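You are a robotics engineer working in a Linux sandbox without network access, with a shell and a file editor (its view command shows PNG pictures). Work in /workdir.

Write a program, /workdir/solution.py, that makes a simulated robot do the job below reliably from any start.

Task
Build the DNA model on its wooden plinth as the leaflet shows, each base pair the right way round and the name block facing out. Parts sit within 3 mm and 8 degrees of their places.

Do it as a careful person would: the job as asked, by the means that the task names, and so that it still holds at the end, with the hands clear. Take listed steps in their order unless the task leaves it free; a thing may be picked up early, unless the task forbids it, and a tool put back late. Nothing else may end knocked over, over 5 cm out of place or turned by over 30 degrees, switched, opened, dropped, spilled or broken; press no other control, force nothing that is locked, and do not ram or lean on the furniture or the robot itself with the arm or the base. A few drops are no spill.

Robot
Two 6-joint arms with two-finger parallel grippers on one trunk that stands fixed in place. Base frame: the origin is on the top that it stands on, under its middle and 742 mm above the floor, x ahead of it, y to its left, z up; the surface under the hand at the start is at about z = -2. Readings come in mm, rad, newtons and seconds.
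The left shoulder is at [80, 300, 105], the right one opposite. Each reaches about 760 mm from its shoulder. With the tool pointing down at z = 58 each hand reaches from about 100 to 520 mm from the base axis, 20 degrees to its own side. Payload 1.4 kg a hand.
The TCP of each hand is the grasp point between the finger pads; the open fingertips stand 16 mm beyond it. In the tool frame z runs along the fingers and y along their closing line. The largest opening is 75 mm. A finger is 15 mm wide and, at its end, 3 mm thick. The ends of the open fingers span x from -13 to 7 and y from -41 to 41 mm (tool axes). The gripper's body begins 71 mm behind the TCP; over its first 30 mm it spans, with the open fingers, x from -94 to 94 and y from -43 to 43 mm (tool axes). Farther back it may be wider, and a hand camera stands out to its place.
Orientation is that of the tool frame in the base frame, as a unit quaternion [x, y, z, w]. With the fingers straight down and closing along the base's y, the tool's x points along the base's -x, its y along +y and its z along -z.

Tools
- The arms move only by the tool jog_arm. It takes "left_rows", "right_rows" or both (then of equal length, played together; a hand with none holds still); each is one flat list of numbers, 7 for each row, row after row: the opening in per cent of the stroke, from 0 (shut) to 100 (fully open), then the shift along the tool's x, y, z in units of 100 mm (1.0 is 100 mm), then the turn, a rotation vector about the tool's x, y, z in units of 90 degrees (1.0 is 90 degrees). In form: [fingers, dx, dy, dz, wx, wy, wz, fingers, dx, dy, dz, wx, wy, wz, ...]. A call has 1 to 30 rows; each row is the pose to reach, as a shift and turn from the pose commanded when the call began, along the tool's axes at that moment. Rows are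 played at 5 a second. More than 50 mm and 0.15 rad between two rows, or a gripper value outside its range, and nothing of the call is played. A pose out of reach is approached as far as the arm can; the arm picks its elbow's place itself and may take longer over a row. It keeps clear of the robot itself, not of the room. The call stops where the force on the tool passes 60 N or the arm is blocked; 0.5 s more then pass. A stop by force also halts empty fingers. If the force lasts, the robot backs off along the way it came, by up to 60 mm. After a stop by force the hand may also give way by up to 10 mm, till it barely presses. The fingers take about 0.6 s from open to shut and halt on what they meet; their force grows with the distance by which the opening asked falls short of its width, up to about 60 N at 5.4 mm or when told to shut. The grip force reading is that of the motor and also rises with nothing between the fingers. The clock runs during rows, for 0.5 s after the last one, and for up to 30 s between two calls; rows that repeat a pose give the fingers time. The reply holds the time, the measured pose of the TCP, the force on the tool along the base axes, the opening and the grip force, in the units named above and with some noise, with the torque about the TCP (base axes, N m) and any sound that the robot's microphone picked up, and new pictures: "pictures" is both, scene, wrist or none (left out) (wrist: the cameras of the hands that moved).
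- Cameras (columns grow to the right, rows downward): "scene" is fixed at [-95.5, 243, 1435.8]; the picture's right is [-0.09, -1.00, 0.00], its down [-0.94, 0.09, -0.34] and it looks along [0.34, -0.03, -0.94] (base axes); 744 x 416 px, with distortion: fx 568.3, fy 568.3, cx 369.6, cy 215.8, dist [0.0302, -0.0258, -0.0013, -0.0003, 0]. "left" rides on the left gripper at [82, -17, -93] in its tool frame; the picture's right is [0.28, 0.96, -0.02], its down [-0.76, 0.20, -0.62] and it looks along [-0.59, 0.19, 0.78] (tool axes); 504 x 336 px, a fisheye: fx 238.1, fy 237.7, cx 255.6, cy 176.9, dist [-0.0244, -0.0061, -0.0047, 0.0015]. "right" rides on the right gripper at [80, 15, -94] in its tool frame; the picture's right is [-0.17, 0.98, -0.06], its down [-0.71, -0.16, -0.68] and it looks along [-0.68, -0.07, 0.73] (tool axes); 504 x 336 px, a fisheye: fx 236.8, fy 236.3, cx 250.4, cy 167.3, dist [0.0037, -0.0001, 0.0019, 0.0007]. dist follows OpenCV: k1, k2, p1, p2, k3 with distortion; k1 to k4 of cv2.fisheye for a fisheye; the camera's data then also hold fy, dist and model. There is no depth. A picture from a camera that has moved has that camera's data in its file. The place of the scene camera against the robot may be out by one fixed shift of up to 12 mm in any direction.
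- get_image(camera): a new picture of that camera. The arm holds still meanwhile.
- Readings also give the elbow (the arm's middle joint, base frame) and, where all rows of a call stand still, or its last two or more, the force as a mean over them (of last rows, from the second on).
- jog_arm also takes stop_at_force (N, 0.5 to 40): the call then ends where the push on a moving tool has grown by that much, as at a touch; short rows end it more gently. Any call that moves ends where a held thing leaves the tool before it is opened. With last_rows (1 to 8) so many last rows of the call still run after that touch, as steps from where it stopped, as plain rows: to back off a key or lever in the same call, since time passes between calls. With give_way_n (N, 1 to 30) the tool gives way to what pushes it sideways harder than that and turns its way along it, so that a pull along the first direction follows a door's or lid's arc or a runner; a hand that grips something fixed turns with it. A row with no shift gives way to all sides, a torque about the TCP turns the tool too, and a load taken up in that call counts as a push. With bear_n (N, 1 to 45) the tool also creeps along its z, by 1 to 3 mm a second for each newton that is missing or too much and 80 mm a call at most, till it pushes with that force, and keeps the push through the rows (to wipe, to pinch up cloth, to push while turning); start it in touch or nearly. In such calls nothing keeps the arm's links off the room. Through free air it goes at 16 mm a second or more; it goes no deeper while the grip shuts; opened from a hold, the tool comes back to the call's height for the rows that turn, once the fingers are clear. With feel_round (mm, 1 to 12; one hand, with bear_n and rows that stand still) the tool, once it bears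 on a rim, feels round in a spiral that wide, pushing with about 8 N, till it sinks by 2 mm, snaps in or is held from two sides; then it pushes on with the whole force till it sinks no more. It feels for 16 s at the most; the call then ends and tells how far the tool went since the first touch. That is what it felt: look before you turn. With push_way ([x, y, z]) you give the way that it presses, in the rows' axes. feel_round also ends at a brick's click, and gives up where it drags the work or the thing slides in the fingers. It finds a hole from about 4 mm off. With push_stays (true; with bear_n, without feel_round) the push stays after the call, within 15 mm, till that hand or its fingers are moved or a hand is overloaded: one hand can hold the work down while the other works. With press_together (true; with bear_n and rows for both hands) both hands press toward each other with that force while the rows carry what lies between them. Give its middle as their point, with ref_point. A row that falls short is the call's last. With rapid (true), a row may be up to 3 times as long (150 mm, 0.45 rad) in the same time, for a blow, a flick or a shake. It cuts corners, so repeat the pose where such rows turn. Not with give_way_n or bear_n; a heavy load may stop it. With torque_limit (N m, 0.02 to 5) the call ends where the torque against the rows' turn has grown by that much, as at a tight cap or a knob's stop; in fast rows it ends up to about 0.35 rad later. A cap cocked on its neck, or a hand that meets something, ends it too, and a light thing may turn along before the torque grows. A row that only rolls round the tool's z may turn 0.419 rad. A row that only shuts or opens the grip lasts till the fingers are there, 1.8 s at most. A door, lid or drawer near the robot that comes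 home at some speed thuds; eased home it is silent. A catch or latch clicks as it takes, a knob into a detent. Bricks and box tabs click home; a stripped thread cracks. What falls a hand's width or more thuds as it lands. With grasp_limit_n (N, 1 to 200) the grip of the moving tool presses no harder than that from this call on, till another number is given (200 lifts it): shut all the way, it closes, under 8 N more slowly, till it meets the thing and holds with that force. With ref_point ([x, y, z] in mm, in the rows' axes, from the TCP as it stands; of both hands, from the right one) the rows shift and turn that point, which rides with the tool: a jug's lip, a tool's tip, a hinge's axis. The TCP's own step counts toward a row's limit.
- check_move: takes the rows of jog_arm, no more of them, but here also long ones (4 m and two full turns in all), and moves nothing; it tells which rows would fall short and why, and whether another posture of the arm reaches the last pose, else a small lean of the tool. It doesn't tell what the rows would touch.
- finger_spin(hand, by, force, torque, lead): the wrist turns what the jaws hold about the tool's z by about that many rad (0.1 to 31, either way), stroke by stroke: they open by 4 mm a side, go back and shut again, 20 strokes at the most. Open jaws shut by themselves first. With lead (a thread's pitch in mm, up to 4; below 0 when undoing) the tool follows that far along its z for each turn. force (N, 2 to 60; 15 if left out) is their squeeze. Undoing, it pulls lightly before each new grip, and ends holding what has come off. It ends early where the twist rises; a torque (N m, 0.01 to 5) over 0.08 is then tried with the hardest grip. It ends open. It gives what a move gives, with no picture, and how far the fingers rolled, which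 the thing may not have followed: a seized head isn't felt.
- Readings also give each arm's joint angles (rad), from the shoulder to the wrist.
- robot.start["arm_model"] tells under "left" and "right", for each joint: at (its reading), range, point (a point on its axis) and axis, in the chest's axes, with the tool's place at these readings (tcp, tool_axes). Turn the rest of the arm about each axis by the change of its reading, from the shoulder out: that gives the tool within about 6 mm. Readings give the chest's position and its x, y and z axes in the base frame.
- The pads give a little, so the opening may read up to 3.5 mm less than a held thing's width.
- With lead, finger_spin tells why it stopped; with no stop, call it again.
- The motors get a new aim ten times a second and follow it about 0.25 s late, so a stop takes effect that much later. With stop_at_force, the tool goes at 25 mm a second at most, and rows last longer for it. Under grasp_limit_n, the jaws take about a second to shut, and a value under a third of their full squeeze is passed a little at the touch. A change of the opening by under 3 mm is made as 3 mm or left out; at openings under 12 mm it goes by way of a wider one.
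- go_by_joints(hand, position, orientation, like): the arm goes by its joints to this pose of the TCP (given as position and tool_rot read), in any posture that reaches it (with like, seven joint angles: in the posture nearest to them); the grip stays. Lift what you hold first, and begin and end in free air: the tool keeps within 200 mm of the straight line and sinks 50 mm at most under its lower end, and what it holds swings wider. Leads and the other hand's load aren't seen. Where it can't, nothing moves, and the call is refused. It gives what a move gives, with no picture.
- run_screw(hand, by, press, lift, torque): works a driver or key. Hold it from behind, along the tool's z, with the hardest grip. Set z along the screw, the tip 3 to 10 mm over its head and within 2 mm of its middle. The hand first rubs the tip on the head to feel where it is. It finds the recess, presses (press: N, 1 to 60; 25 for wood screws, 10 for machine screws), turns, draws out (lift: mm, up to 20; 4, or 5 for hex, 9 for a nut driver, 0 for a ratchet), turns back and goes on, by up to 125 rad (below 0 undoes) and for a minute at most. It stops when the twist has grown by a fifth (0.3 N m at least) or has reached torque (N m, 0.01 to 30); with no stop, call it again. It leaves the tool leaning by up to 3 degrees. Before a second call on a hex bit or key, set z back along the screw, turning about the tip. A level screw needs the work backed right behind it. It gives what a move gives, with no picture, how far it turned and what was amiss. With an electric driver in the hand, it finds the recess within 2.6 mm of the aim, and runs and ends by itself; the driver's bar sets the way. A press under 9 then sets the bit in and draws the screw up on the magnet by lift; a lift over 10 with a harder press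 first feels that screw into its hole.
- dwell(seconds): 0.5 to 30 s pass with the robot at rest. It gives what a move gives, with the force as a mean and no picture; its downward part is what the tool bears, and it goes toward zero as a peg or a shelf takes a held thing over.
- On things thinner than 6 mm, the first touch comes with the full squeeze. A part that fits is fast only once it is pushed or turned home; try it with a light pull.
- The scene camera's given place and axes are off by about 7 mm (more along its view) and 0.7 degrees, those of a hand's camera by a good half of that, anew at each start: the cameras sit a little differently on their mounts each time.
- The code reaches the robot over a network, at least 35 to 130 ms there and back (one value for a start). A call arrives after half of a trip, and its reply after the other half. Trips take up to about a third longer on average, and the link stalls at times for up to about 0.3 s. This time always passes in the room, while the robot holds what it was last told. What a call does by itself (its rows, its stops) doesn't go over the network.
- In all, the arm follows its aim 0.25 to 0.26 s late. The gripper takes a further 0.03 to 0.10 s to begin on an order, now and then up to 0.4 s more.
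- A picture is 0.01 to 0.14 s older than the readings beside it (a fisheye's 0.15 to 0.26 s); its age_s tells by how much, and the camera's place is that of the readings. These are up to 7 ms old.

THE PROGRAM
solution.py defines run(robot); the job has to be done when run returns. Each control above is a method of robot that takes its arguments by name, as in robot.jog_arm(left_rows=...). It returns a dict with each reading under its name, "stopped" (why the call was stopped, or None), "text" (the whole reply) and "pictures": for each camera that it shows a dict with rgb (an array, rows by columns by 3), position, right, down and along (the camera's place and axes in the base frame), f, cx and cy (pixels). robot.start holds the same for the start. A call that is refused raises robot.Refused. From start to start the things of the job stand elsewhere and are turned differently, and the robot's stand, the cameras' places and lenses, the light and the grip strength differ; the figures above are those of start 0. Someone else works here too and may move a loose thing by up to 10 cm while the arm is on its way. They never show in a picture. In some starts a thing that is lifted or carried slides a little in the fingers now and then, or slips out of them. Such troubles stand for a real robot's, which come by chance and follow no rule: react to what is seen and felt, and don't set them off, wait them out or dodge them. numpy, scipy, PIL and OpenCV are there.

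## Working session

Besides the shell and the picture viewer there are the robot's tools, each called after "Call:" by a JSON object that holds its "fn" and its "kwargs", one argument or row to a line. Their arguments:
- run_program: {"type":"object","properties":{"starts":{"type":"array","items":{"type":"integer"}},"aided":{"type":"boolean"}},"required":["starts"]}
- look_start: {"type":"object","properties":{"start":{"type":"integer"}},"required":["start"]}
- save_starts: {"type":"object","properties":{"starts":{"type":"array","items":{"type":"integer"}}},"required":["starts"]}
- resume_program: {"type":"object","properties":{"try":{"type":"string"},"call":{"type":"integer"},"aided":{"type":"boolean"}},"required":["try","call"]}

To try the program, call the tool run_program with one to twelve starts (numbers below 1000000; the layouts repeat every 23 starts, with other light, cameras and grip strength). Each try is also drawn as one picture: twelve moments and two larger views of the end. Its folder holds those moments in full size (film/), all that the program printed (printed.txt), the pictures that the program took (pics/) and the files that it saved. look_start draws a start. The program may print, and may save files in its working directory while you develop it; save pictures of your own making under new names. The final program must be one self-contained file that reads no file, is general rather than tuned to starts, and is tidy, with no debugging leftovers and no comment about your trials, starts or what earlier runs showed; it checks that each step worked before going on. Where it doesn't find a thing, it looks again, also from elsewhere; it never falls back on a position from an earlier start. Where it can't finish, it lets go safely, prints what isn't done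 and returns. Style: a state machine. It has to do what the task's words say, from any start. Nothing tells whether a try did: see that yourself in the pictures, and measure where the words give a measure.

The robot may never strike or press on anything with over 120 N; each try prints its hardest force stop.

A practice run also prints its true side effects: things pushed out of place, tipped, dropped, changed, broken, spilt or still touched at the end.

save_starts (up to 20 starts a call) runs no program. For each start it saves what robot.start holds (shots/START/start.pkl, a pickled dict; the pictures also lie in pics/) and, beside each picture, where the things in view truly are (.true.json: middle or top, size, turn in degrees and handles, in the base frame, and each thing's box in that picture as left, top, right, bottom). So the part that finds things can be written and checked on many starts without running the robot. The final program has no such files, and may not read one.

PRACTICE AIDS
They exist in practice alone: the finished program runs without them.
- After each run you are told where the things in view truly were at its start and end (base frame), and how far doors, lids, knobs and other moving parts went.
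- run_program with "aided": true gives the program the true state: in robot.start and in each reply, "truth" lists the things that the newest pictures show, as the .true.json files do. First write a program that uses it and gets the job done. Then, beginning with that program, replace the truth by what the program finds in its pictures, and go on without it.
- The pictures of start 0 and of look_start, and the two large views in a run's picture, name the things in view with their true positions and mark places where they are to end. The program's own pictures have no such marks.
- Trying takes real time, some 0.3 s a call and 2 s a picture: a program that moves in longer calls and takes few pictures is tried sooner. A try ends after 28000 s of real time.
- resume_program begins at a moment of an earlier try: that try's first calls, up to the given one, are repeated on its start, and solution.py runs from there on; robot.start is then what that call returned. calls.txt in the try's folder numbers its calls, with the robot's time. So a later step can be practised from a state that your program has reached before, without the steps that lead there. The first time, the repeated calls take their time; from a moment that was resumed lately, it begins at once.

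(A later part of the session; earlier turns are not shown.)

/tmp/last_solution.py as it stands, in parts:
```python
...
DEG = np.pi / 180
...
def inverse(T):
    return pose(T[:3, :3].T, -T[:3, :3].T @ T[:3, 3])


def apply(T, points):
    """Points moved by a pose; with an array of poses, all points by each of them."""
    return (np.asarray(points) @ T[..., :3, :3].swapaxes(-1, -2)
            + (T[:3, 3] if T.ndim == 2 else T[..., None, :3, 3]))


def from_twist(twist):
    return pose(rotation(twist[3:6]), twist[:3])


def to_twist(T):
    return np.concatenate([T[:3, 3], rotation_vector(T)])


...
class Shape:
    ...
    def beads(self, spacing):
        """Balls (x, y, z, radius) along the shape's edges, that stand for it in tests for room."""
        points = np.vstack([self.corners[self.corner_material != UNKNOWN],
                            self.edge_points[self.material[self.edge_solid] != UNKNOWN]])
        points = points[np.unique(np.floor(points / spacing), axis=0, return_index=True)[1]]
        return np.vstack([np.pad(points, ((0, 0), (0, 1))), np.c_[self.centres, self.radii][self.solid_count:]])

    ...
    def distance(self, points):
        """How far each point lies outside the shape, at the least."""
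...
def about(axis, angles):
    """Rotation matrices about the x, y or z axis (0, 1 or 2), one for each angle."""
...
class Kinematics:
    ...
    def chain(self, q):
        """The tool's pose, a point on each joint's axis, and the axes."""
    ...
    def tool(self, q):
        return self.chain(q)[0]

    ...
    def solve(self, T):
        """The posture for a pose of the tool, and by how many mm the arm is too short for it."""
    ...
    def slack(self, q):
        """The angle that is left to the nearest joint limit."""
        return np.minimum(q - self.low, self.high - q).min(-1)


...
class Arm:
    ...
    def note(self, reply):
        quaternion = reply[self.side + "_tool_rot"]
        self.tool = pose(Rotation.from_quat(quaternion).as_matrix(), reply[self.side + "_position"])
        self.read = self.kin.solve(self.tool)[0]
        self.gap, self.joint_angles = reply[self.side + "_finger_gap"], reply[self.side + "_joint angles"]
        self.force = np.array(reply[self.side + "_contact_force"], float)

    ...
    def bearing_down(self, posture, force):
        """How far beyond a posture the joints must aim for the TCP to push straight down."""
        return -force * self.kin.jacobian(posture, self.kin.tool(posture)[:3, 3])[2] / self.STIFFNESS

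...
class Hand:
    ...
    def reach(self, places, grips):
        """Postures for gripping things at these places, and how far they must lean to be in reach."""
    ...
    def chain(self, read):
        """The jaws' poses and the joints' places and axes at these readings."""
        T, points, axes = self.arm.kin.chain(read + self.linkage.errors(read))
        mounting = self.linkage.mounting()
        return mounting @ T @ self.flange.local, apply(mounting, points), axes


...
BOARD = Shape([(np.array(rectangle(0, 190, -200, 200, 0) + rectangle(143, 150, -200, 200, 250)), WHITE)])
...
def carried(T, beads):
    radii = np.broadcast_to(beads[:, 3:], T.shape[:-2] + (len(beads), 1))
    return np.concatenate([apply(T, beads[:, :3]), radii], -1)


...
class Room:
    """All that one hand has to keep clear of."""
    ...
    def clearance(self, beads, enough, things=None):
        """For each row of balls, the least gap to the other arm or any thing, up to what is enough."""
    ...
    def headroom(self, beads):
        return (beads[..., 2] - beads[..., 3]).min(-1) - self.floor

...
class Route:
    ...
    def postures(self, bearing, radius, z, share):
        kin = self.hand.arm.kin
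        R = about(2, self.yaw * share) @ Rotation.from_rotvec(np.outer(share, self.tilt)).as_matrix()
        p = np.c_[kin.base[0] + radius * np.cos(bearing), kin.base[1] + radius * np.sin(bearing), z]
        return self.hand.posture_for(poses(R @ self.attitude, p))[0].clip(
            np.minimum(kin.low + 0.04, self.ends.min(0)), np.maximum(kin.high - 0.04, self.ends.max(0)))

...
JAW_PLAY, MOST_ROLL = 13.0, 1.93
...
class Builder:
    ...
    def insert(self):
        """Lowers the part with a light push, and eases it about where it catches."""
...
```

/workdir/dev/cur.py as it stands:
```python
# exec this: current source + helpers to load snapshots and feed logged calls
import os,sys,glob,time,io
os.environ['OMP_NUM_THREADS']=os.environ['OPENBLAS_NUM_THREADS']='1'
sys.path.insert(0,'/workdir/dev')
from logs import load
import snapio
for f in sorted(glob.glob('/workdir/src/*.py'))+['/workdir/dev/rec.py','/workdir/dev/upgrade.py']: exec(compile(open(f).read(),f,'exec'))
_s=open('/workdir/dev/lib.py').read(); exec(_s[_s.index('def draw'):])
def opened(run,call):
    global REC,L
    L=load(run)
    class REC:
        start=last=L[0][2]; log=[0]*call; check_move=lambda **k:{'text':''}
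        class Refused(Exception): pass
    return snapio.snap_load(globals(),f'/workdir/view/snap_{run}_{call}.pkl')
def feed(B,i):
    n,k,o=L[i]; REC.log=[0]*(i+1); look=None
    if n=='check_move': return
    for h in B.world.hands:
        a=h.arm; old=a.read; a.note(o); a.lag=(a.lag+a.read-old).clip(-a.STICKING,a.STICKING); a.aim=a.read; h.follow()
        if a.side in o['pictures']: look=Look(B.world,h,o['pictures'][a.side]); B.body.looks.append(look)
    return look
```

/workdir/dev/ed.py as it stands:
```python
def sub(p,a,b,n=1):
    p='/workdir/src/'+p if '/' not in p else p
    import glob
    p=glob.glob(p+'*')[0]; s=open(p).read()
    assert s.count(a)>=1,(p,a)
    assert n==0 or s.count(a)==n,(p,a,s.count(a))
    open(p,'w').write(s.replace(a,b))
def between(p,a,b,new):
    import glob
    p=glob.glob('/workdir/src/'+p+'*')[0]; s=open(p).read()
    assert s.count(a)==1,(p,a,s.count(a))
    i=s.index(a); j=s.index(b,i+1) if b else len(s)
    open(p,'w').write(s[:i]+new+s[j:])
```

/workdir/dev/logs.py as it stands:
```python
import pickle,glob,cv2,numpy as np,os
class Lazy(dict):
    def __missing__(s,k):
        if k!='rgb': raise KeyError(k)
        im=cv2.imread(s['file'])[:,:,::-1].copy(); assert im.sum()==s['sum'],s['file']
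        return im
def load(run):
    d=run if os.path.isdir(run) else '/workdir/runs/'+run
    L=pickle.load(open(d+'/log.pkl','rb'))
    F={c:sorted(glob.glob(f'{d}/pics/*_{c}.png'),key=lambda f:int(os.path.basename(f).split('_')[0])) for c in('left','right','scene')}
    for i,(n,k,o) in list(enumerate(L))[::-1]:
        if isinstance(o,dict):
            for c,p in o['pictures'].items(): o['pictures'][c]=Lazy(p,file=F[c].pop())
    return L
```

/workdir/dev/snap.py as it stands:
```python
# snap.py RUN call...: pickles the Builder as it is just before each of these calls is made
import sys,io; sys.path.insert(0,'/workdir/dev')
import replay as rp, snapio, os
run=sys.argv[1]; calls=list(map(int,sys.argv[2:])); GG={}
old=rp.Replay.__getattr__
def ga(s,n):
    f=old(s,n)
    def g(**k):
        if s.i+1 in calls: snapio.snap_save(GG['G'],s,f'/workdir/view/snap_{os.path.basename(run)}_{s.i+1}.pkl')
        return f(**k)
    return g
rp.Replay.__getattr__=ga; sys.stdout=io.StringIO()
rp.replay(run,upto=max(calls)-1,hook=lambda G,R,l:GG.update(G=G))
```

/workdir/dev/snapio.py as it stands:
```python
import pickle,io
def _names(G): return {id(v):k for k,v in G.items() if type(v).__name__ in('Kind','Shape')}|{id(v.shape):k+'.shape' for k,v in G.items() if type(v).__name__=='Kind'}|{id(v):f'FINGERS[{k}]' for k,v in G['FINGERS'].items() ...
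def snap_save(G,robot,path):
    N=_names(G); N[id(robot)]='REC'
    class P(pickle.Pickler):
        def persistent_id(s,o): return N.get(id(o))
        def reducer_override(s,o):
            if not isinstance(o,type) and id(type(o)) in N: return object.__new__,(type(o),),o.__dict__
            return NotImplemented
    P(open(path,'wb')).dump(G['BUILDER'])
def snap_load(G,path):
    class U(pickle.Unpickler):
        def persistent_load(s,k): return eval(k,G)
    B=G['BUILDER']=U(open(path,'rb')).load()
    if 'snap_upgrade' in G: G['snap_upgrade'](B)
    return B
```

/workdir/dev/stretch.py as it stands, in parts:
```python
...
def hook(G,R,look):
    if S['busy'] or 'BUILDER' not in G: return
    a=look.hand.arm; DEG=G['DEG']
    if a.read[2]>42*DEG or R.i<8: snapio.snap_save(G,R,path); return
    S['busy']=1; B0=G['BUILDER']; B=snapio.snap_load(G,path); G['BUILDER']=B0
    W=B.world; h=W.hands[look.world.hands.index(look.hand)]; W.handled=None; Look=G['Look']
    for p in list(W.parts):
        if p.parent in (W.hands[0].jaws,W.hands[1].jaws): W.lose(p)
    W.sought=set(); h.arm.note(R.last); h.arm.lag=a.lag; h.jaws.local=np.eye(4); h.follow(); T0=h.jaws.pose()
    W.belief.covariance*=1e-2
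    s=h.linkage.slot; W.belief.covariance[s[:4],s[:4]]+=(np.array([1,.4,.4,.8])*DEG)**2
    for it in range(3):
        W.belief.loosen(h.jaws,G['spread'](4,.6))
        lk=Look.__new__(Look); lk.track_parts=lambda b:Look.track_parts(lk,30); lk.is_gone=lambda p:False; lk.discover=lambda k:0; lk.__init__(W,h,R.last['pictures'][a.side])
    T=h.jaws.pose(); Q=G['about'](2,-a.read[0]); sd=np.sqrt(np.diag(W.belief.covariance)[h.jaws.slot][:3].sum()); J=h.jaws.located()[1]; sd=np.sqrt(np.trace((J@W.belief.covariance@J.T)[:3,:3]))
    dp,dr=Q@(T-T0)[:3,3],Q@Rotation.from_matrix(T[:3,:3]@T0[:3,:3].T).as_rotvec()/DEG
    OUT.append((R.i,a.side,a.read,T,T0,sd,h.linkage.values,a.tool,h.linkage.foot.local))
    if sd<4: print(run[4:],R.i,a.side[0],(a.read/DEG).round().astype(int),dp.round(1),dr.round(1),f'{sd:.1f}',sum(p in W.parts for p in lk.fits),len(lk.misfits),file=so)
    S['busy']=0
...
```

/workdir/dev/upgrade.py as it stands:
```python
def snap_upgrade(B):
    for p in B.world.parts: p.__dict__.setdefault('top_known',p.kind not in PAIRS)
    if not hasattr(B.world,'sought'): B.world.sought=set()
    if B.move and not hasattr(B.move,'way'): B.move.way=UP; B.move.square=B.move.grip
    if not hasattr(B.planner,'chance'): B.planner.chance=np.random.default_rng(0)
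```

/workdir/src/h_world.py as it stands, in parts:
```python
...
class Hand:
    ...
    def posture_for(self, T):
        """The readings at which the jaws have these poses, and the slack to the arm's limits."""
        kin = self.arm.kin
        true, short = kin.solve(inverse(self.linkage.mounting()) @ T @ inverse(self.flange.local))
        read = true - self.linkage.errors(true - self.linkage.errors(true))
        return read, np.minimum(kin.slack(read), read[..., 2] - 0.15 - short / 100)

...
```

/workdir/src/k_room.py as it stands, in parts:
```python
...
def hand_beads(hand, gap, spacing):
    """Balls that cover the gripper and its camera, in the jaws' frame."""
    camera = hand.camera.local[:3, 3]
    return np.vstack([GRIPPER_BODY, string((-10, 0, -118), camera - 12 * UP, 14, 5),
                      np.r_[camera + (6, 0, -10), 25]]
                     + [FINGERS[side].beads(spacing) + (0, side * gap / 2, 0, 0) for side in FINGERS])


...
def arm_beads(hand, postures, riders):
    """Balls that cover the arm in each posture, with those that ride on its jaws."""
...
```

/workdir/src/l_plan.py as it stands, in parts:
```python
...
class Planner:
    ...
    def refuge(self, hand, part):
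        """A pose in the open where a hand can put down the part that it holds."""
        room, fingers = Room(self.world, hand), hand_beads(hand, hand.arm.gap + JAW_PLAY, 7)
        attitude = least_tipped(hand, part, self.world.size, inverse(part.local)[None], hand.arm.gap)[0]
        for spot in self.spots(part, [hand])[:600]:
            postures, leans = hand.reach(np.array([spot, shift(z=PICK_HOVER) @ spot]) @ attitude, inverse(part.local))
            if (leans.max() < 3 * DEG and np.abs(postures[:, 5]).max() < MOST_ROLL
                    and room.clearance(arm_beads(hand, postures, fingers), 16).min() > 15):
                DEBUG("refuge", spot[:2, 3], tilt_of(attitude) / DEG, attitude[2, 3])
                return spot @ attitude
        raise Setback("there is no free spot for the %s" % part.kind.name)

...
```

View /workdir/view/a.png

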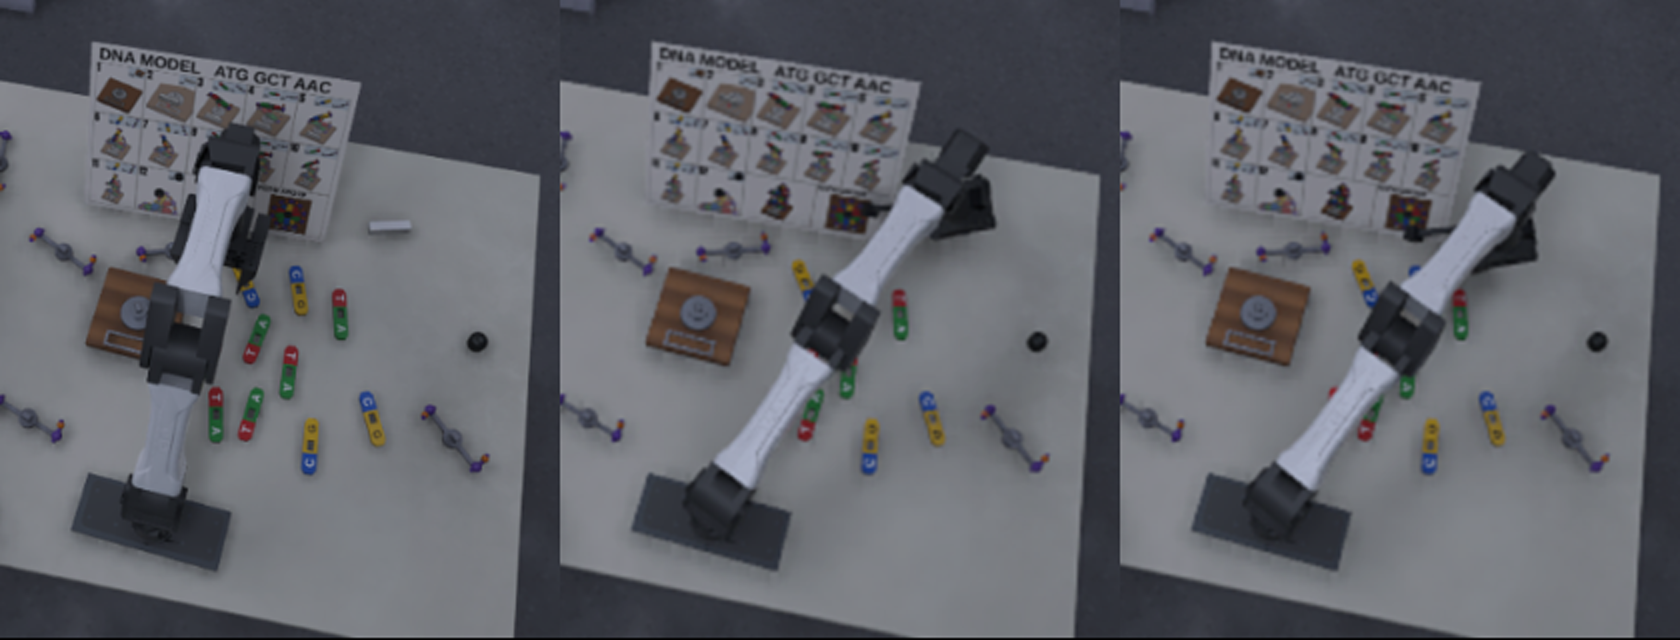

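```bash
cd /workdir && sed -i 's/lk.discover=lambda k:0/lk.discover=lambda *k:0/' dev/stretch.py; (for r in 019_start62 022_start46 022_start52 022_start68 022_start56 016_start46 017_start55 017_start60; do python dev/stretch.py $r 25 2>&1 | tail -6| sed 's/  */ /g'; done) > /tmp/o1 & python dev/stretch.py 024_start75 290 2>&1 | tail -12 | sed 's/  */ /g'; wait; cut -c1-100 /tmp/o1
```

```text
start75 277 r [72 46 17 77 26 34] [-0. -0.3 -0.8] [-0.1 0.4 0.3] 0.2 10 3
start75 278 r [73 50 11 81 27 36] [0.2 1.5 0.2] [0. 0.1 0.3] 0.2 12 1
start75 279 r [72 49 16 78 27 36] [ 0.4 1.2 -0.3] [0.1 0. 0.3] 0.2 13 1
start75 282 r [72 51 11 81 27 36] [ 1. 1.5 -0.7] [-0.1 0.2 0.2] 0.2 13 0
start75 284 r [72 50 13 80 27 36] [ 0.6 1.5 -3. ] [-0.1 0.5 1. ] 0.2 7 6
start75 286 r [72 48 21 75 28 37] [1. 1.5 0.1] [-0.2 -0.3 1.3] 0.2 5 9
start75 288 r [73 47 16 78 28 37] [ 0.6 2. -1.3] [0.2 0.9 1.1] 0.3 8 5
start62 18 r [71 59 15 86 -3 -5] [ 0.9 -1. -0.1] [-0.1 0. 0. ] 0.3 8 0
start62 19 r [72 60 15 86 -3 -5] [ 0.6 -0.8 -0.4] [-0.1 0. 0.1] 0.3 7 1
start62 20 r [72 61 14 87 -2 -5] [ 0.2 -0.6 -0.6] [0.1 0.1 0. ] 0.3 7 1
start62 21 r [72 62 12 88 -2 -5] [ 0.5 -0.9 -0.8] [0. 0.1 0.1] 0.3 7 1
start62 23 r [72 62 14 86 -2 -5] [ 0.9 -0.4 -0.6] [-0.1 0. 0.1] 0.3 7 1
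start62 25 r [72 58 16 86 -2 -5] [ 1. 0.5 -1.3] [-0.1 0.2 0.1] 0.3 7 1
start46 13 l [-48 62 16 72 -9 -24] [ 0.3 -1. -2.2] [ 0.1 0. -0.2] 0.3 4 0
start46 14 l [-48 67 12 73 -9 -24] [ 0.5 -0.9 -2.3] [ 0. 0.1 -0.2] 0.3 4 0
start52 13 l [-55 63 13 80 -24 -50] [-1.8 -0.8 -3. ] [-0.4 0.3 -0.2] 0.3 7 0
start52 14 l [-55 65 13 78 -24 -50] [-1.5 -1.9 -1.6] [-0.4 0.1 -0.3] 0.3 7 0
start52 15 l [-55 67 11 79 -25 -50] [-1.3 -1.8 -0.6] [-0.4 -0.2 -0.3] 0.3 7 0
start68 13 l [-56 60 15 88 -2 -19] [ 1.6 0.1 -1.2] [-0.1 0.3 0.1] 0.3 6 0
start68 14 l [-56 63 17 86 -2 -18] [ 1. -0.2 -2.1] [0. 0.4 0. ] 0.3 6 0
start68 15 l [-56 62 18 86 -2 -18] [-0.3 -0.5 -4.7] [ 0.1 0.7 -0.1] 0.3 6 0
start56 11 r [-22 61 12 94 8 30] [-1. -0. 1.4] [0.8 0.2 0.1] 0.5 3 1
start56 12 r [-22 60 25 84 9 31] [-1.2 0.2 -1. ] [ 0.5 0.1 -0.1] 0.3 3 1
start56 13 r [-22 60 24 85 9 31] [-0.9 1.4 -0.4] [0.5 0. 0. ] 0.3 3 1
start46 14 l [-48 66 15 71 -10 -24] [-0. -0.5 -2.5] [-0.1 0.4 0. ] 0.3 4 0
start46 15 l [-48 66 16 71 -9 -24] [-0.2 -0.6 -2.3] [-0. 0.3 -0. ] 0.3 4 0
start46 17 l [-48 63 14 73 -9 -24] [ 0.3 -0.2 -2.3] [0.1 0.3 0.1] 0.3 4 0
start46 18 l [-48 63 12 74 -9 -24] [ 0.4 0.1 -1.8] [-0. 0.2 0.1] 0.3 4 0
start46 19 l [-48 65 16 71 -9 -24] [ 0.1 -0.9 -1.6] [ 0.1 0.1 -0. ] 0.3 3 1
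start46 21 l [-48 64 11 75 -9 -24] [ 0.1 -0.9 -1.9] [0. 0.3 0. ] 0.3 3 1
start55 14 l [-57 60 14 85 -14 -39] [-0.3 1.5 -1.1] [-0.3 0.1 -0.2] 0.3 6 0
start55 15 l [-57 61 21 79 -14 -40] [-0.5 1.5 -1.2] [-0.4 0.1 -0.2] 0.3 6 0
start60 11 l [-75 59 18 98 -1 94] [ 0.8 6. -1.7] [-2.1 0.5 0.9] 0.4 5 2
start60 12 l [-76 59 26 92 -2 94] [-1.1 0.1 -1.8] [-0. -0.1 -0.1] 0.3 6 1
start60 13 l [-75 60 24 93 -2 95] [-0.9 -0.5 -1.1] [ 0. -0. -0.1] 0.3 7 0
```

```bash
cd /workdir && sed -n 1,110p src/k_room.py; cat > /tmp/a.py <<'E'
exec(open('dev/cur.py').read())
B=opened('024_start72',160); W=B.world; h=W.hands[1]; a=h.arm
aim=None
for i in range(9,44):
    n,k,o=L[i]
    if n!='jog_arm': continue
    T0=a.tool.copy(); a.note(o)
    r=np.reshape(k['right_rows'],(-1,7))[-1]
    aim=a.tool if aim is None else aim@from_twist(np.r_[r[1:4]*100,r[4:]*90*DEG])
    b=arm_beads(h,a.read,hand_beads(h,30,7)); d=BOARD.distance(apply(inverse(W.leaflet[0]),b[:,:3])/W.leaflet[1])*W.leaflet[1]-b[:,3]
    print(i,((a.kin.solve(aim)[0]-a.read)/DEG).round(1),d.min().round(),b[d.argmin()].round())
E
python /tmp/a.py 2>&1 | cut -c1-150
```

```text
# ---------------------------------------------------------------------------
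# Room to move
# ---------------------------------------------------------------------------


def string(start, end, radius, count):
    """Balls (x, y, z, radius) from one point to another; the points may be arrays of points."""
    shares = np.linspace(0, 1, count)[:, None]
    points = np.asarray(start, float)[..., None, :] * (1 - shares) + np.asarray(end)[..., None, :] * shares
    return np.concatenate([points, np.full(points.shape[:-1] + (1,), float(radius))], -1)


MAST = Shape([(lathe((50, 0), (50, 50), (44, 85), (30, 112)), BLACK), (rod((-8, 0, 100), (-155, 0, 600), 27), BLACK)])
ARM_FOOT = Shape([(box(-42, 42, -106, 106, 0, 64), BLACK), (lathe((50, 0), (60, 110), (54, 150), (30, 170)), BLACK)])
WHOLE_HELIX = Shape([(lathe((66, PLINTH_HUB), (66, 235)), PURPLE)])
GRIPPER_BODY = np.vstack([string((x, -33, -80), (x, 33, -80), 19, 4) for x in (-14, -34, -54, -74)]
                         + [string((-44, 0, -110), (-44, 0, -166), 38, 3)])


def hand_beads(hand, gap, spacing):
    """Balls that cover the gripper and its camera, in the jaws' frame."""
    camera = hand.camera.local[:3, 3]
    return np.vstack([GRIPPER_BODY, string((-10, 0, -118), camera - 12 * UP, 14, 5),
                      np.r_[camera + (6, 0, -10), 25]]
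                     + [FINGERS[side].beads(spacing) + (0, side * gap / 2, 0, 0) for side in FINGERS])


def carried(T, beads):
    radii = np.broadcast_to(beads[:, 3:], T.shape[:-2] + (len(beads), 1))
    return np.concatenate([apply(T, beads[:, :3]), radii], -1)


def arm_beads(hand, postures, riders):
    """Balls that cover the arm in each posture, with those that ride on its jaws."""
    T, points, axes = hand.chain(postures)
    _, shoulder, elbow, wrist, centre, _ = np.moveaxis(points, -2, 0)
    along = unit(wrist - elbow)
    crook = elbow + 14 * along + 58 * np.cross(along, axes[..., 2, :])
    return np.concatenate([string(0.35 * shoulder + 0.65 * elbow, elbow, 50, 4), string(crook, wrist, 44, 9),
                           string(wrist, centre - 45 * axes[..., 4, :], 40, 3), carried(T, riders)], -2)


class Room:
    """All that one hand has to keep clear of."""

    def __init__(self, world, hand, ignore=None, other_at_rest=False, model_built=False):
        self.hand, self.floor = hand, world.floor
        self.things = [(part.shape, part.pose(), world.size) for part in world.parts
                       if part is not ignore and part.parent is not hand.jaws]
        self.trunk = [(MAST, np.eye(4), 1.0)] + [(ARM_FOOT, shift(*each.arm.kin.base[:2]), 1.0) for each in world.hands]
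        if world.leaflet:
            self.things.append((BOARD, world.leaflet[0] @ shift(-10), world.leaflet[1]))
        if model_built and world.plinth:
            self.things.append((WHOLE_HELIX, world.plinth.pose(), world.size))
        self.peak = world.peak()
        other = world.other(hand)
        self.other = arm_beads(other, other.rest if other_at_rest else other.arm.read,
                               hand_beads(other, other.arm.gap, 40))

    def clearance(self, beads, enough, things=None):
        """For each row of balls, the least gap to the other arm or any thing, up to what is enough."""
        least = np.full(len(beads), float(enough))
        rows, flat = np.repeat(np.arange(len(beads)), beads.shape[1]), beads.reshape(-1, 4)
        low, high = (flat[:, :3] - flat[:, 3:]).min(0), (flat[:, :3] + flat[:, 3:]).max(0)
        for shape, T, size in things or self.things + self.trunk:
            if np.linalg.norm(T[:3, 3] - T[:3, 3].clip(low, high)) > shape.reach * size + enough:
                continue
            local = apply(inverse(T), flat[:, :3]) / size
            outside = np.linalg.norm(local - local.clip(shape.low, shape.high), axis=1)
            near = np.flatnonzero(outside * size - flat[:, 3] < least[rows])
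            if len(near):
                gaps = np.maximum(shape.distance(local[near]), outside[near] - 1e3 * (outside[near] == 0))
                np.minimum.at(least, rows[near], gaps * size - flat[near, 3])
        gaps = (cdist(flat[:, :3], self.other[:, :3]) - self.other[:, 3]).min(1) - flat[:, 3]
        return np.minimum(least, gaps.reshape(beads.shape[:2]).min(1) - 25)

    def headroom(self, beads):
        return (beads[..., 2] - beads[..., 3]).min(-1) - self.floor

    def berth(self, beads):
        """The gap to a wide column round the helix, which the least touch may topple."""
        outside = np.linalg.norm(beads[..., :2] - self.peak[:2], axis=-1) - 88
        return (np.maximum(outside, beads[..., 2] - self.peak[2]) - beads[..., 3]).min(-1)

    def gaps(self, postures, riders, enough):
        """For each posture: the clearance, the height over any part that may lie unseen, and the berth."""
        beads = arm_beads(self.hand, postures, riders)
        return np.c_[self.clearance(beads, enough), self.headroom(beads) - 22, self.berth(beads)]


class Route:
    """Seeks a smooth way for an arm to a goal posture.

    A way is a Bezier curve in bearing, radius, height and the share of the hand's turn.
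    """

    LOWEST, HIGHEST = (-2.4, 20, 0, 0), (2.4, 680, 520, 1)

    def __init__(self, room, goal, riders, margin):
        self.room, self.hand, self.riders, self.margin = room, room.hand, riders, margin
        self.ends = np.array([self.hand.arm.aim, goal])
        jaws = self.hand.chain(self.ends)[0]
        x, y = (jaws[:, :2, 3] - self.hand.arm.kin.base[:2]).T
        self.start, self.end = np.c_[np.arctan2(y, x), np.hypot(x, y), jaws[:, 2, 3], (0, 1)]
        self.attitude, change = jaws[0, :3, :3], jaws[1, :3, :3] @ jaws[0, :3, :3].T
        by_joints = np.diff(self.ends[:, 0] - self.ends[:, 5])[0]
        yaw = np.arctan2(change[1, 0] - change[0, 1], change[0, 0] + change[1, 1])
        self.yaw = by_joints + wrap(yaw - by_joints)
        self.tilt = rotation_vector(about(2, -self.yaw) @ change)
        self.gaps_at_ends = room.gaps(self.ends, riders, self.margin)
9 [0. 0. 0. 0. 0. 0.] 117.0 [ 532. -561.   70.    0.]
11 [ 0.  -0.7  2.  -0.5  0.3 -0.2] 38.0 [ 624. -503.   92.    0.]
12 [-0.2 -3.2  7.1 -3.2  0.  -0.4] 12.0 [ 585. -416.   60.   25.]
13 [ 0.2 -3.4  6.5 -3.2 -0.4 -0.1] 9.0 [ 585. -412.   57.   25.]
14 [ 0.4 -1.9  2.8 -0.8 -0.4 -0.7] 9.0 [ 584. -410.   56.   25.]
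15 [ 0.1 -2.3  4.6 -1.9  0.  -0.4] 12.0 [ 584. -408.   62.   25.]
16 [-0.  -2.8  5.4 -2.7  0.  -0.4] 16.0 [ 581. -416.   62.   25.]
17 [-0.  -2.8  5.4 -2.7  0.  -0.4] 16.0 [ 581. -416.   62.   25.]
18 [ 0.1 -3.1  5.  -2.1  0.  -0.5] 33.0 [ 579. -417.   91.   25.]
20 [ 0.2 -2.5  3.6 -1.6 -0.  -0.2] 32.0 [ 575. -417.   83.   25.]
21 [ 0.2 -2.4  3.5 -1.6 -0.  -0.2] 32.0 [ 575. -417.   83.   25.]
22 [ 0.  -3.2  5.6 -2.5  0.2 -0.3] 45.0 [ 626. -510.  105.    0.]
24 [ 0.2 -1.8  2.4 -1.2 -0.3 -0.1] 83.0 [ 571. -456.  114.    0.]
26 [-0.1 -1.1  0.9 -0.2 -0.2 -0.5] 151.0 [ 541. -444.  242.   19.]
28 [-0.1 -1.2  1.1 -0.2 -0.2 -0.3] 112.0 [ 548. -496.  114.    0.]
30 [-0.2 -2.3  4.7 -1.7  0.4 -0.3] 68.0 [ 555. -497.   39.    0.]
31 [ 0.  -4.1  8.4 -4.1 -0.1 -0.4] 45.0 [ 562. -495.    3.    0.]
32 [ 0.3 -4.6  8.1 -3.8 -0.1  0. ] 34.0 [ 571. -488.   -0.    0.]
33 [-0.2 -2.7  5.7 -2.6  0.2 -0.4] 43.0 [ 567. -492.   11.    0.]
34 [-0.2 -2.4  5.3 -2.2 -0.2 -0.5] 43.0 [ 567. -493.    9.    0.]
35 [-0.2 -2.   3.8 -1.4 -0.1 -0.4] 41.0 [ 565. -493.    2.    0.]
36 [-0.2 -2.   3.8 -1.4 -0.1 -0.4] 41.0 [ 565. -493.    2.    0.]
37 [ 0.1 -3.   4.8 -2.2  0.1 -0.4] 59.0 [ 563. -495.   34.    0.]
39 [ 0.2 -3.5  6.7 -3.1  0.6 -0.1] 59.0 [ 561. -484.   35.    0.]
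40 [ 0.4 -2.4  3.8 -1.7  0.4 -0.1] 42.0 [ 565. -493.    4.    0.]
41 [-0.3 -2.9  4.1 -1.8  0.1 -0.3] 46.0 [ 562. -497.    4.    0.]
42 [ 0.  -1.8  2.3 -0.7  0.3 -0.1] 51.0 [ 551. -491.   -1.    0.]
43 [ 0.1 -1.7  2.2 -0.7  0.3 -0.2] 51.0 [ 551. -491.   -1.    0.]
```

```bash
cd /workdir && python - <<'E'
import pickle,glob,numpy as np
np.set_printoptions(precision=1,suppress=True,linewidth=200)
for f in sorted(glob.glob('/tmp/stretch_*.pkl')):
    O=pickle.load(open(f,'rb'))
    O=[o for o in O if o[2][2]<0.3]
    if O:
        o=O[0]; print(f[13:-4],o[0],o[1][0],'swing %.0f'%np.degrees(o[2][0]),np.degrees(o[6][:6]),np.degrees(o[6][13:16]),'foot',o[8][:3,3],'err',(o[3]-o[4])[:3,3],'true-read',(o[3]-o[7])[:3,3])
E
cat > /tmp/a.py <<'E'
exec(open('dev/cur.py').read())
B=opened('024_start72',160); W=B.world; h=W.hands[1]; print(to_twist(h.linkage.foot.local),h.arm.kin.base,to_twist(h.flange.local))
E
python /tmp/a.py
```

```text
016_start46 10 l swing -48 [-0.2  0.2 -0.1 -0.2 -2.4  2. ] [ 0.3 -0.1  0.5] foot [ 57.2 295.  102. ] err [ 0.3  0.5 -1.3] true-read [ 1.6 -1.   0.5]
017_start55 14 l swing -57 [-0.1  0.6  0.2  2.5  1.1 -0.5] [0.4 0.1 0.7] foot [ 72.6 302.2 101.5] err [ 1.1  1.1 -1.1] true-read [ 3.4 13.6 -8.1]
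019_start62 18 r swing 71 [-0.2  0.2  0.1 -2.6 -0.9 -3.4] [0.5 0.1 0.6] foot [  50.  -300.   106.8] err [ 1.2  0.6 -0.1] true-read [-3.   7.6 -2.9]
022_start46 13 l swing -48 [-0.6  0.4  0.  -0.4 -2.5  2. ] [ 0.3 -0.   0.7] foot [ 56.8 295.  103.2] err [-0.5 -0.9 -2.2] true-read [ 0.6 -2.1  0.5]
022_start52 13 l swing -55 [0.5 0.9 0.2 2.5 0.8 1. ] [ 0.2 -0.   0.7] foot [ 68.8 298.3 101. ] err [-1.7  1.  -3. ] true-read [ 2.4 10.8 -8.8]
022_start56 11 r swing -22 [ 0.3  0.6  0.5 -1.8  1.   3. ] [0.3 0.2 0.4] foot [  53.8 -300.8  104.3] err [-1.   0.4  1.4] true-read [ 1.6 -1.4  3.6]
022_start68 13 l swing -56 [-0.1  0.8 -0.1 -0.4 -1.8  1.9] [ 0.3 -0.1  0.5] foot [ 57.1 296.9 101.9] err [ 1.  -1.2 -1.2] true-read [ 2.3 -3.2 -2.8]
023_start49 22 r swing -23 [-0.7  0.5 -0.   4.9  1.7  0.8] [ 0.3 -0.   0.5] foot [  75.7 -294.6  100.3] err [-14.9  -5.6  -1.1] true-read [-15.9   6.1 -10.6]
023_start69 13 l swing -48 [-0.3  0.1 -0.2 -0.2 -2.4  1.9] [ 0.4 -0.1  0.5] foot [ 58.  294.5 100.2] err [ 0.1 -1.6 -0.9] true-read [ 1.5 -3.6  1.4]
024_start71 11 r swing -24 [-0.3  0.4 -0.1 -2.6 -0.2 -1.7] [ 0.3 -0.   0.3] foot [  49.3 -300.2  104.3] err [ 4.2 -5.4 -3. ] true-read [ 4.2 -8.9  1.3]
024_start72 12 r swing -21 [-0.8  0.6  0.2  5.   1.8  1.1] [ 0.3 -0.   0.8] foot [  75.3 -296.4  101.7] err [-16.   -9.2  -4.5] true-read [-17.4  -0.9 -14.8]
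024_start74 314 l swing -69 [ 0.   0.1  0.  -4.2  1.6  1.9] [0.5 0.  0.2] foot [ 44.4 301.9 104.4] err [ 3.6  0.2 -0.8] true-read [ -9.9 -11.2   4.4]
024_start75 277 r swing 72 [ 0.2  0.2 -0.3  4.2 -0.4  1.3] [0.5 0.3 0.5] foot [  77.7 -301.1  100.8] err [ 0.3 -0.1 -0.8] true-read [  9.6 -13.5 -20.2]
[  70.78 -295.83  102.9     0.     -0.02    0.  ] [  60. -300.  105.] [ 0.4  -0.7   0.71  0.    0.01 -0.01]
```

```bash
cd /workdir && python - <<'E'
import sys; sys.path.insert(0,'dev')
from ed import *
sub('h','''        return read, np.minimum(kin.slack(read), read[..., 2] - 0.15 - short / 100)''','''        # An outward shift of the foot stands for errors in the joints, so it adds nothing to the reach.
        outward = about(2, true[..., 0])[..., 0] @ (self.linkage.foot.local[:3, 3] - kin.base)
        least_bend = np.sqrt(0.15 ** 2 + 8 * outward.clip(0) / kin.links[1:3, 2].sum())
        return read, np.minimum(kin.slack(read), read[..., 2] - least_bend - short / 100)''')
E
python dev/snap.py runs/024_start75 149 152 153 154 277; cat > /tmp/a.py <<'E'
exec(open('dev/cur.py').read())
B=opened('024_start75',153); W=B.world; h=W.hands[1]; a=h.arm
for i in (151,152,153,154):
    n,k,o=L[i]
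    if n!='jog_arm': continue
    a.note(o); room=Room(W,h); b=arm_beads(h,a.read,hand_beads(h,a.gap,7))
    print(i,(a.read/DEG).round(),a.tool[:3,3],a.tool[:3,2],a.force,[l for l in o['text'].split('\n') if 'leant' in l])
    hr=b[:,2]-b[:,3]-W.floor; print('  table',hr.min().round(),b[hr.argmin()].round(),hr[:16].round())
    g=room.clearance(b[:,None],200); print('  things',g.min().round(),b[g.argmin()].round(),g[:16].round())
E
python /tmp/a.py 2>&1 | cut -c1-200; grep -n "\[27[5-9]\]\|\[28.\]" runs/024_start75/trace.txt | cut -c1-120
```

```text
151 [ 44.  33.  93.  86. -73.  63.] [161.8  35.4 117. ] [-0.77  0.58 -0.26] [0.4 0.  0.9] []
  table 43.0 [268. -10.  59.  19.] [199. 224. 250. 276. 321. 298. 275. 251. 228. 205. 182. 159. 135. 139.  96.  53.]
  things 49.0 [339. -50.  89.  40.] [ 70. 100. 131. 161. 200. 200. 200. 200. 200. 200. 175. 152. 130. 134.  92.  49.]
152 [ 44.  38.  94.  82. -74.  61.] [159.   34.6  84.8] [-0.78  0.57 -0.23] [ 1.2 -0.3  1.3] ['the right forearm leant on something, up to 6 N']
  table 9.0 [265. -10.  24.  19.] [189. 213. 237. 261. 300. 275. 250. 224. 199. 173. 148. 122.  97. 101.  58.  15.]
  things 15.0 [336. -51.  51.  40.] [ 71. 102. 133. 163. 200. 200. 200. 200. 193. 168. 141. 116.  93.  97.  55.  15.]
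153 [ 44.  38.  94.  82. -74.  61.] [158.9  34.6  85. ] [-0.78  0.57 -0.23] [-0.5 -1.3  1. ] ['the right forearm leant on something, up to 6 N']
  table 9.0 [265. -10.  25.  19.] [189. 213. 237. 261. 301. 275. 250. 224. 199. 174. 148. 123.  97. 101.  58.  15.]
  things 15.0 [336. -51.  52.  40.] [ 71. 102. 133. 163. 200. 200. 200. 200. 193. 168. 142. 117.  94.  98.  56.  15.]
154 [ 34.  39.  85.  98. -65.  41.] [214.2  -2.2 103.9] [-0.73  0.6  -0.31] [-1.3 -0.1 -0.7] ['the right forearm leant on something, up to 10 N']
  table 43.0 [328. -41.  59.  19.] [188. 212. 236. 260. 306. 283. 261. 238. 216. 193. 170. 148. 125. 129.  87.  45.]
  things 37.0 [391. -95.  82.  40.] [ 73. 104. 134. 165. 200. 200. 200. 200. 200. 185. 162. 139. 113. 117.  79.  37.]
186:  [278] align [ 1.28 -2.77 23.62] [-1.15  1.09  0.27] F [ 0.4 -1.9 -0.6] q 0.84/132 0.93/189
187:  [279] align [ 0.61 -0.58 13.47] [-0.6   0.71  0.15] F [1.2 1.3 0.8] q 0.86/127 0.88/140
188:  [281] insert 11.25 [-0.85  0.34 16.43] [-0.51  0.76  0.03] F [0.8 1.4 0.8] q 0.86/127 0.88/140
189:  [283] insert 8.59 [-1.21 -0.3  14.64] [-0.56  0.86  0.03] F [0.8 1.7 3.6] q 0.85/125 0.92/153
190:  [285] insert 4.46 [0.61 0.43 2.4 ] [-0.01 -0.46 -0.03] F [0.4 1.5 0.3] q 0.79/126 0.85/132
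191:  [286] insert -3.00 [-0.34 -0.13  0.13] [-0.22  0.55  0.08] F [ 0.  -1.5 -0.3] q 0.89/74 0.89/102
192:  [288] released [ 0.16 -0.12  0.41] [ 0.04  0.27 -0.45] [ 0.28 -0.55] F [1.5 4.8 2.1] q 0.88/111 0.89/130
193:  [288] direct cost 4.02 ideal 2.14 
194:[288] t=634 MOVE left rung [535. 370.  -3.] -> rung 6 w 10.2 lean -15
```

```bash
cd /workdir && for f in runs/01[0-9]*/trace.txt runs/02[0-3]*/trace.txt; do awk -v f=$f '/MOVE/{m++; last=$0} /STOPPED|slipped|thud/{print substr(f,6,11), "move",m, substr(last,1,45),"|",substr($0,1,70)}' $f; done | cut -c1-150 | head -40; ls runs | wc -l
```

```text
012_start4/ move 22 [283] t=682 MOVE right cap [ 463. -418.   -7. |   TEXT 335 heard: thud
012_start4/ move 29 [407] t=994 MOVE right cap [228.  23.  -7.] - | STOPPED 414 stopped in row 6 (right hand): the held thing left the too
015_start20 move 2 [18] t=62 MOVE right cap [ 320. -581.   -7.]  | STOPPED 40 stopped in row 16 (right hand): the arm was blocked (hand o
022_start46 move 8 [105] t=219 MOVE left rung [275. 539.  -2.] - | STOPPED 112 stopped in row 12 (left hand): the held thing left the too
022_start46 move 8 [105] t=219 MOVE left rung [275. 539.  -2.] - |   TEXT 112 heard: thud
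022_start46 move 14 [233] t=462 MOVE left A-T pair [215.  28.  -2 | STOPPED 242 stopped in row 18 (left hand): the held thing left the too
022_start46 move 14 [233] t=462 MOVE left A-T pair [215.  28.  -2 |   TEXT 242 heard: thud
022_start51 move 2 [39] t=84 MOVE right rung [334. -90.  -5.] -> | STOPPED 44 stopped in row 5 (right hand): the held thing left the tool
022_start52 move 17 [233] t=477 MOVE left rung [453. 651.  -3.] - | STOPPED 240 stopped in row 17 (left hand): the held thing left the too
022_start52 move 17 [233] t=477 MOVE left rung [453. 651.  -3.] - |   TEXT 240 heard: thud
78
```

```bash
cd /workdir && python - <<'E'
import sys; sys.path.insert(0,'dev')
from ed import *
sub('k','''        return (beads[..., 2] - beads[..., 3]).min(-1) - self.floor''','''        """The gap to the table; the corners of the arm's motors stand out of their large balls."""
        return (beads[..., 2] - beads[..., 3] - 40 * (beads[..., 3] >= 40)).min(-1) - self.floor''')
sub('l','''            if (leans.max() < 3 * DEG and np.abs(postures[:, 5]).max() < MOST_ROLL
                    and room.clearance(arm_beads(hand, postures, fingers), 16).min() > 15):''','''            beads = arm_beads(hand, postures, fingers)
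            if (leans.max() < 3 * DEG and np.abs(postures[:, 5]).max() < MOST_ROLL
                    and room.headroom(beads).min() > -4 and room.clearance(beads, 16).min() > 15):''')
E
tail -22 runs/024_start74/trace.txt | cut -c1-170; grep -A14 "HARNESS DROP 454" runs/024_start75/trace.txt | cut -c1-150;  grep -A7 "HARNESS DROP 134" runs/024_start71/trace.txt | cut -c1-150; grep -B1 -A12 "^\[22[1-9]\]" runs/024_start75/trace.txt | cut -c1-150
```

```text
  [502] align [-0.92 -1.64  4.79] [-0.31 -0.17  0.25] F [-1.  -0.6 -0.5] q 0.94/49 0.94/82
  [503] align [ 0.68 -0.1   4.62] [-0.01  0.35  0.28] F [ 1.3 -0.3  1.5] q 0.88/51 0.91/84
  [505] insert -3.00 [-0.23 -0.2  -0.05] [-0.61  0.56  0.1 ] F [ 0.1 -0.2  2.5] q 0.89/44 0.92/77
  [507] released [0.32 0.01 0.26] [-0.05  0.09 -0.25] [ 0.09 -0.72] F [-0.3 -0.3 -0.4] q 0.90/67 0.87/79
  [507] thumb 23 -4.47 
  [512] thumb on [ 4.41 -4.   -0.35] [-0.4  0.1  4.4] 
  [514] insert 4.80 F [0.9 0.3 0.3] q 0.83/70 0.95/79
  [517] thumb on [ 3.89 -2.38 -1.07] [ 0.2 -0.2  3.3] 
  TEXT 518 right hand out of reach, approached as far as the arm can: row 9 (row 9: the arm would meet the robot's body; short by 10.0 mm and 0.052 rad)
  [519] insert 2.40 F [ 0.   0.1 12.2] q 0.64/42 0.83/64
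  TEXT 522 right hand out of reach, approached as far as the arm can: row 3 (row 3: the arm would meet the robot's body; short by 6.0 mm and 0.035 rad)
  [522] thumb on [ 11.35 -12.33  -0.84] [ 0.2  1.  19.9] 
  [524] insert 1.46 F [-1.5 -0.6  9.9] q 0.73/49 0.12/69!
  [527] thumb on [ 8.97 -8.92 -1.61] [ 0.7 -0.5 18.4] 
  [529] insert 1.45 F [-0.5 -0.5 10.2] q 0.56/48! 0.09/78!
Setback: the cap's gap does not show
  [536] thumb 23 -4.53 
  [543] thumb on [ 6.79 -5.18 -0.25] [0.6 0.3 5.3] 
  [545] insert 1.15 F [ 0.   0.8 -0.5] q 0.83/64 0.93/84
  [553] inspect [167, 34, 43, 23, 49, 31, 48, 65, 69, 75, 74, 48, 45, 15, 59, 23, 53, 30, 36, 16, 5] 
  [555] final cap [0.04 0.36 0.94] [ 1.95  2.51 -1.25] 
The model is built.
  HARNESS DROP 454 cap 17 20 [289. 191. 265.]
  TEXT 454 heard: thud
Setback: the arm was stopped: harness drop
  [462] slid cap 0.32 0.60 [ 1.09 -0.69  8.62] [ 3.1  -1.23  0.07] 
  [462] released [ 1.16 -0.    8.59] [ 3.82 -1.37  0.01] [ 0.04 -1.32] F [-0.3  0.9  1.6] q 0.60/45 0.94/85
  [462] thumb 38 -5.00 
  [469] thumb on [  2.74   3.37 -13.09] [-0.3 -0.5 -1.3] 
  [471] insert 13.39 F [ 0.  -0.7 -0.9] q 0.26/72! 0.90/97
  [479] LOSE cap [294. 206. 228.] 54 
Setback: the cap is not where it was
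  [481] SEARCH ['cap'] 
  [485] ADD cap [196. 132.  -3.] 0.01 
  [485] relay cost 4.06 direct inf ideal 1.36 
[485] t=1068 MOVE left cap [196. 132.  -3.] -> [180. -20.] w 29.7 lean 10
  [487] route 141 [109. -16.  13.  16. -16.] 
  HARNESS DROP 134 rung 25 27 [ 299. -199.  145.]
Setback: the arm was stopped: harness drop
  [141] LOSE rung [ 301. -191.   93.] 50 
Setback: the rung is not where it was
  [143] SEARCH ['rung'] 
  [145] ADD rung [ 339. -315.    9.] 85.77 
  [147] rescue cost 4.70 
[147] t=312 MOVE right rung [ 340. -315.    8.] -> RESCUE tilt 86 w 15.5 lean -66
  [223] direct cost 10.88 ideal 9.82 
[223] t=500 MOVE left G-C pair [251.  62.  -3.] -> base pair 4 w 21.9 lean 10
  [225] approach [-0.55  0.07 32.13] F [ 0.7 -0.2 -0.8] q 0.91/170 0.33/106!
  [226] approach [ 0.39  0.44 -0.11] F [ 0.4 -1.2  0.3] q 0.87/193 -!
  [231] align [-0.05  0.29 19.04] [-0.52 -1.85  0.24] F [ 0.1 -0.1 -0.1] q 0.80/182 0.37/79!
  [233] insert 7.60 [-1.79  0.8  11.81] [-0.21 -0.12 -0.08] F [ 0.2 -1.   1. ] q 0.80/182 0.37/79!
  [234] insert 4.81 [-0.82  0.98  3.99] [-0.01  0.25 -0.1 ] F [ 0.5 -0.2  0.3] q 0.80/182 0.37/79!
  [235] insert -3.00 [-0.28 -0.23  0.2 ] [-0.42 -0.01 -0.32] F [ 0.6 -0.6  1.8] q 0.76/141 0.72/104
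  [237] released [0.17 0.25 0.49] [-0.27 -0.29 -0.04] [-0.38  0.2 ] F [ 0.6 -0.6 -0.2] q 0.93/134 0.90/137
  [237] direct cost 2.29 ideal 1.04 
[237] t=528 MOVE left rung [145.  34.  -3.] -> rung 5 w 10.2 lean 15
  [239] approach [ 2.05 -1.02 34.15] F [-0.2  0.9 -0.1] q 0.80/236 -!
  [240] approach [-0.87  0.15  0.51] F [-0.3  0.8  1.1] q 0.80/230 -!
  [245] align [ 1.04  0.66 10.42] [0.17 0.11 0.02] F [ 0.2 -0.7 -0.4] q 0.71/173 0.81/79
```

```bash
cd /workdir && python dev/snap.py runs/024_start74 508 518; cat > /tmp/a.py <<'E'
exec(open('dev/cur.py').read())
B=opened('024_start74',518); W=B.world; h=W.hands[1]; a=h.arm
for i in range(516,524):
    n,k,o=L[i]
    print(i,n,len(k.get('right_rows',[]))//7,o.get('clock'),o.get('right_position'),o.get('right_contact_force'),o.get('stopped'))
room=Room(W,h,B.move.part)
for f in (0,5,10,15,20,25,30,40):
    q=a.aim+a.bearing_down(a.read,f); b=carried(h.chain(q)[0],hand_beads(h,0,7)); g=room.clearance(b[:,None],200,room.trunk)
    own=arm_beads(h,q,hand_beads(h,0,7))[:4]
    print(f,(q/DEG).round(),h.chain(q)[0][:3,3].round(),g.min().round(),b[g.argmin()].round(),(cdist(b[:,:3],own[:,:3])-b[:,3:]-own[:,3]).min().round())
E
python /tmp/a.py 2>&1 | cut -c1-200; grep -l "out of reach" runs/*/trace.txt; grep -h "out of reach" runs/*/trace.txt | cut -c1-170
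```

```text
516 jog_arm 5 1135.3 [222.1, -227.1, 227.5] [1.3, 0.9, -0.3] None
517 jog_arm 4 1136.8 [221.9, -227.0, 226.1] [0.2, -0.2, 3.3] None
518 jog_arm 27 1139.2 [221.9, -229.2, 221.8] [-0.3, 0.8, 21.0] None
519 jog_arm 6 1141.0 [216.9, -222.8, 219.2] [0.0, 0.1, 12.2] None
520 jog_arm 4 1143.6 [217.6, -225.9, 219.4] [0.3, 0.2, 13.9] None
521 jog_arm 6 1146.2 [224.9, -235.0, 219.1] [0.2, 2.2, 18.9] None
522 jog_arm 4 1147.4 [225.8, -235.8, 219.1] [0.2, 1.0, 19.9] None
523 jog_arm 2 1148.4 [225.7, -234.9, 219.9] [-0.5, 0.6, 13.3] None
0 [-42. -31. 122. 100. -75. -11.] [ 213. -238.  215.] 58.0 [ 170. -313.  201.   19.] 13.0
5 [-42. -31. 122.  98. -71. -12.] [ 211. -242.  198.] 48.0 [  87. -259.  243.   25.] 12.0
10 [-42. -30. 123.  96. -66. -14.] [ 208. -247.  181.] 35.0 [  86. -262.  230.   25.] 12.0
15 [-42. -30. 124.  95. -62. -15.] [ 205. -253.  164.] 23.0 [  84. -266.  218.   25.] 14.0
20 [-42. -30. 124.  93. -57. -16.] [ 202. -260.  148.] 12.0 [  83. -271.  207.   25.] 18.0
25 [-42. -30. 125.  91. -52. -17.] [ 198. -268.  133.] 0.0 [  81. -276.  195.   25.] 22.0
30 [-42. -30. 126.  89. -48. -19.] [ 194. -277.  119.] -10.0 [  79. -282.  185.   25.] 28.0
40 [-42. -29. 127.  86. -39. -21.] [ 185. -297.   93.] -29.0 [  74. -295.  166.   25.] 41.0
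runs/017_start51/trace.txt
runs/017_start53/trace.txt
runs/019_start51/trace.txt
runs/019_start64/trace.txt
runs/024_start73/trace.txt
runs/024_start74/trace.txt
  TEXT 127 right hand out of reach, approached as far as the arm can: row 11 (row 11: the arm would meet the robot's body; short by 4.0 mm and 0.035 rad)
  TEXT 128 right hand out of reach, approached as far as the arm can: row 5 (row 5: the arm would meet the robot's body; short by 4.0 mm and 0.0 rad)
  TEXT 129 right hand out of reach, approached as far as the arm can: row 6 (row 6: the arm would meet the robot's body; short by 6.0 mm and 0.0 rad)
  TEXT 130 right hand out of reach, approached as far as the arm can: row 10 (row 10: the arm would meet the robot's body; short by 6.0 mm and 0.0 rad)
  TEXT 131 right hand out of reach, approached as far as the arm can: row 11 (row 11: the arm would meet the robot's body; short by 5.0 mm and 0.0 rad)
  TEXT 270 right hand out of reach, approached as far as the arm can: row 7 (row 7: the arm would meet the robot's body; short by 6.0 mm and 0.035 rad)
  TEXT 314 right hand out of reach, approached as far as the arm can: row 3 (row 3: the arm would meet the robot's body; short by 9.0 mm and 0.052 rad)
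  TEXT 327 left hand out of reach, approached as far as the arm can: row 1 (row 1: the arm would meet the robot's body; short by 6.0 mm and 0.017 rad)
  TEXT 336 right hand out of reach, approached as far as the arm can: row 6 (row 6: the arm would meet the robot's body; short by 6.0 mm and 0.0 rad)
  TEXT 314 right hand out of reach, approached as far as the arm can: row 11 (row 11: the arm would meet the robot's body; short by 7.0 mm and 0.017 rad)
  TEXT 228 right hand out of reach, approached as far as the arm can: row 3 (row 3: the arm would meet the robot's body; short by 7.0 mm and 0.0 rad)
  TEXT 518 right hand out of reach, approached as far as the arm can: row 9 (row 9: the arm would meet the robot's body; short by 10.0 mm and 0.052 rad)
  TEXT 522 right hand out of reach, approached as far as the arm can: row 3 (row 3: the arm would meet the robot's body; short by 6.0 mm and 0.035 rad)
```

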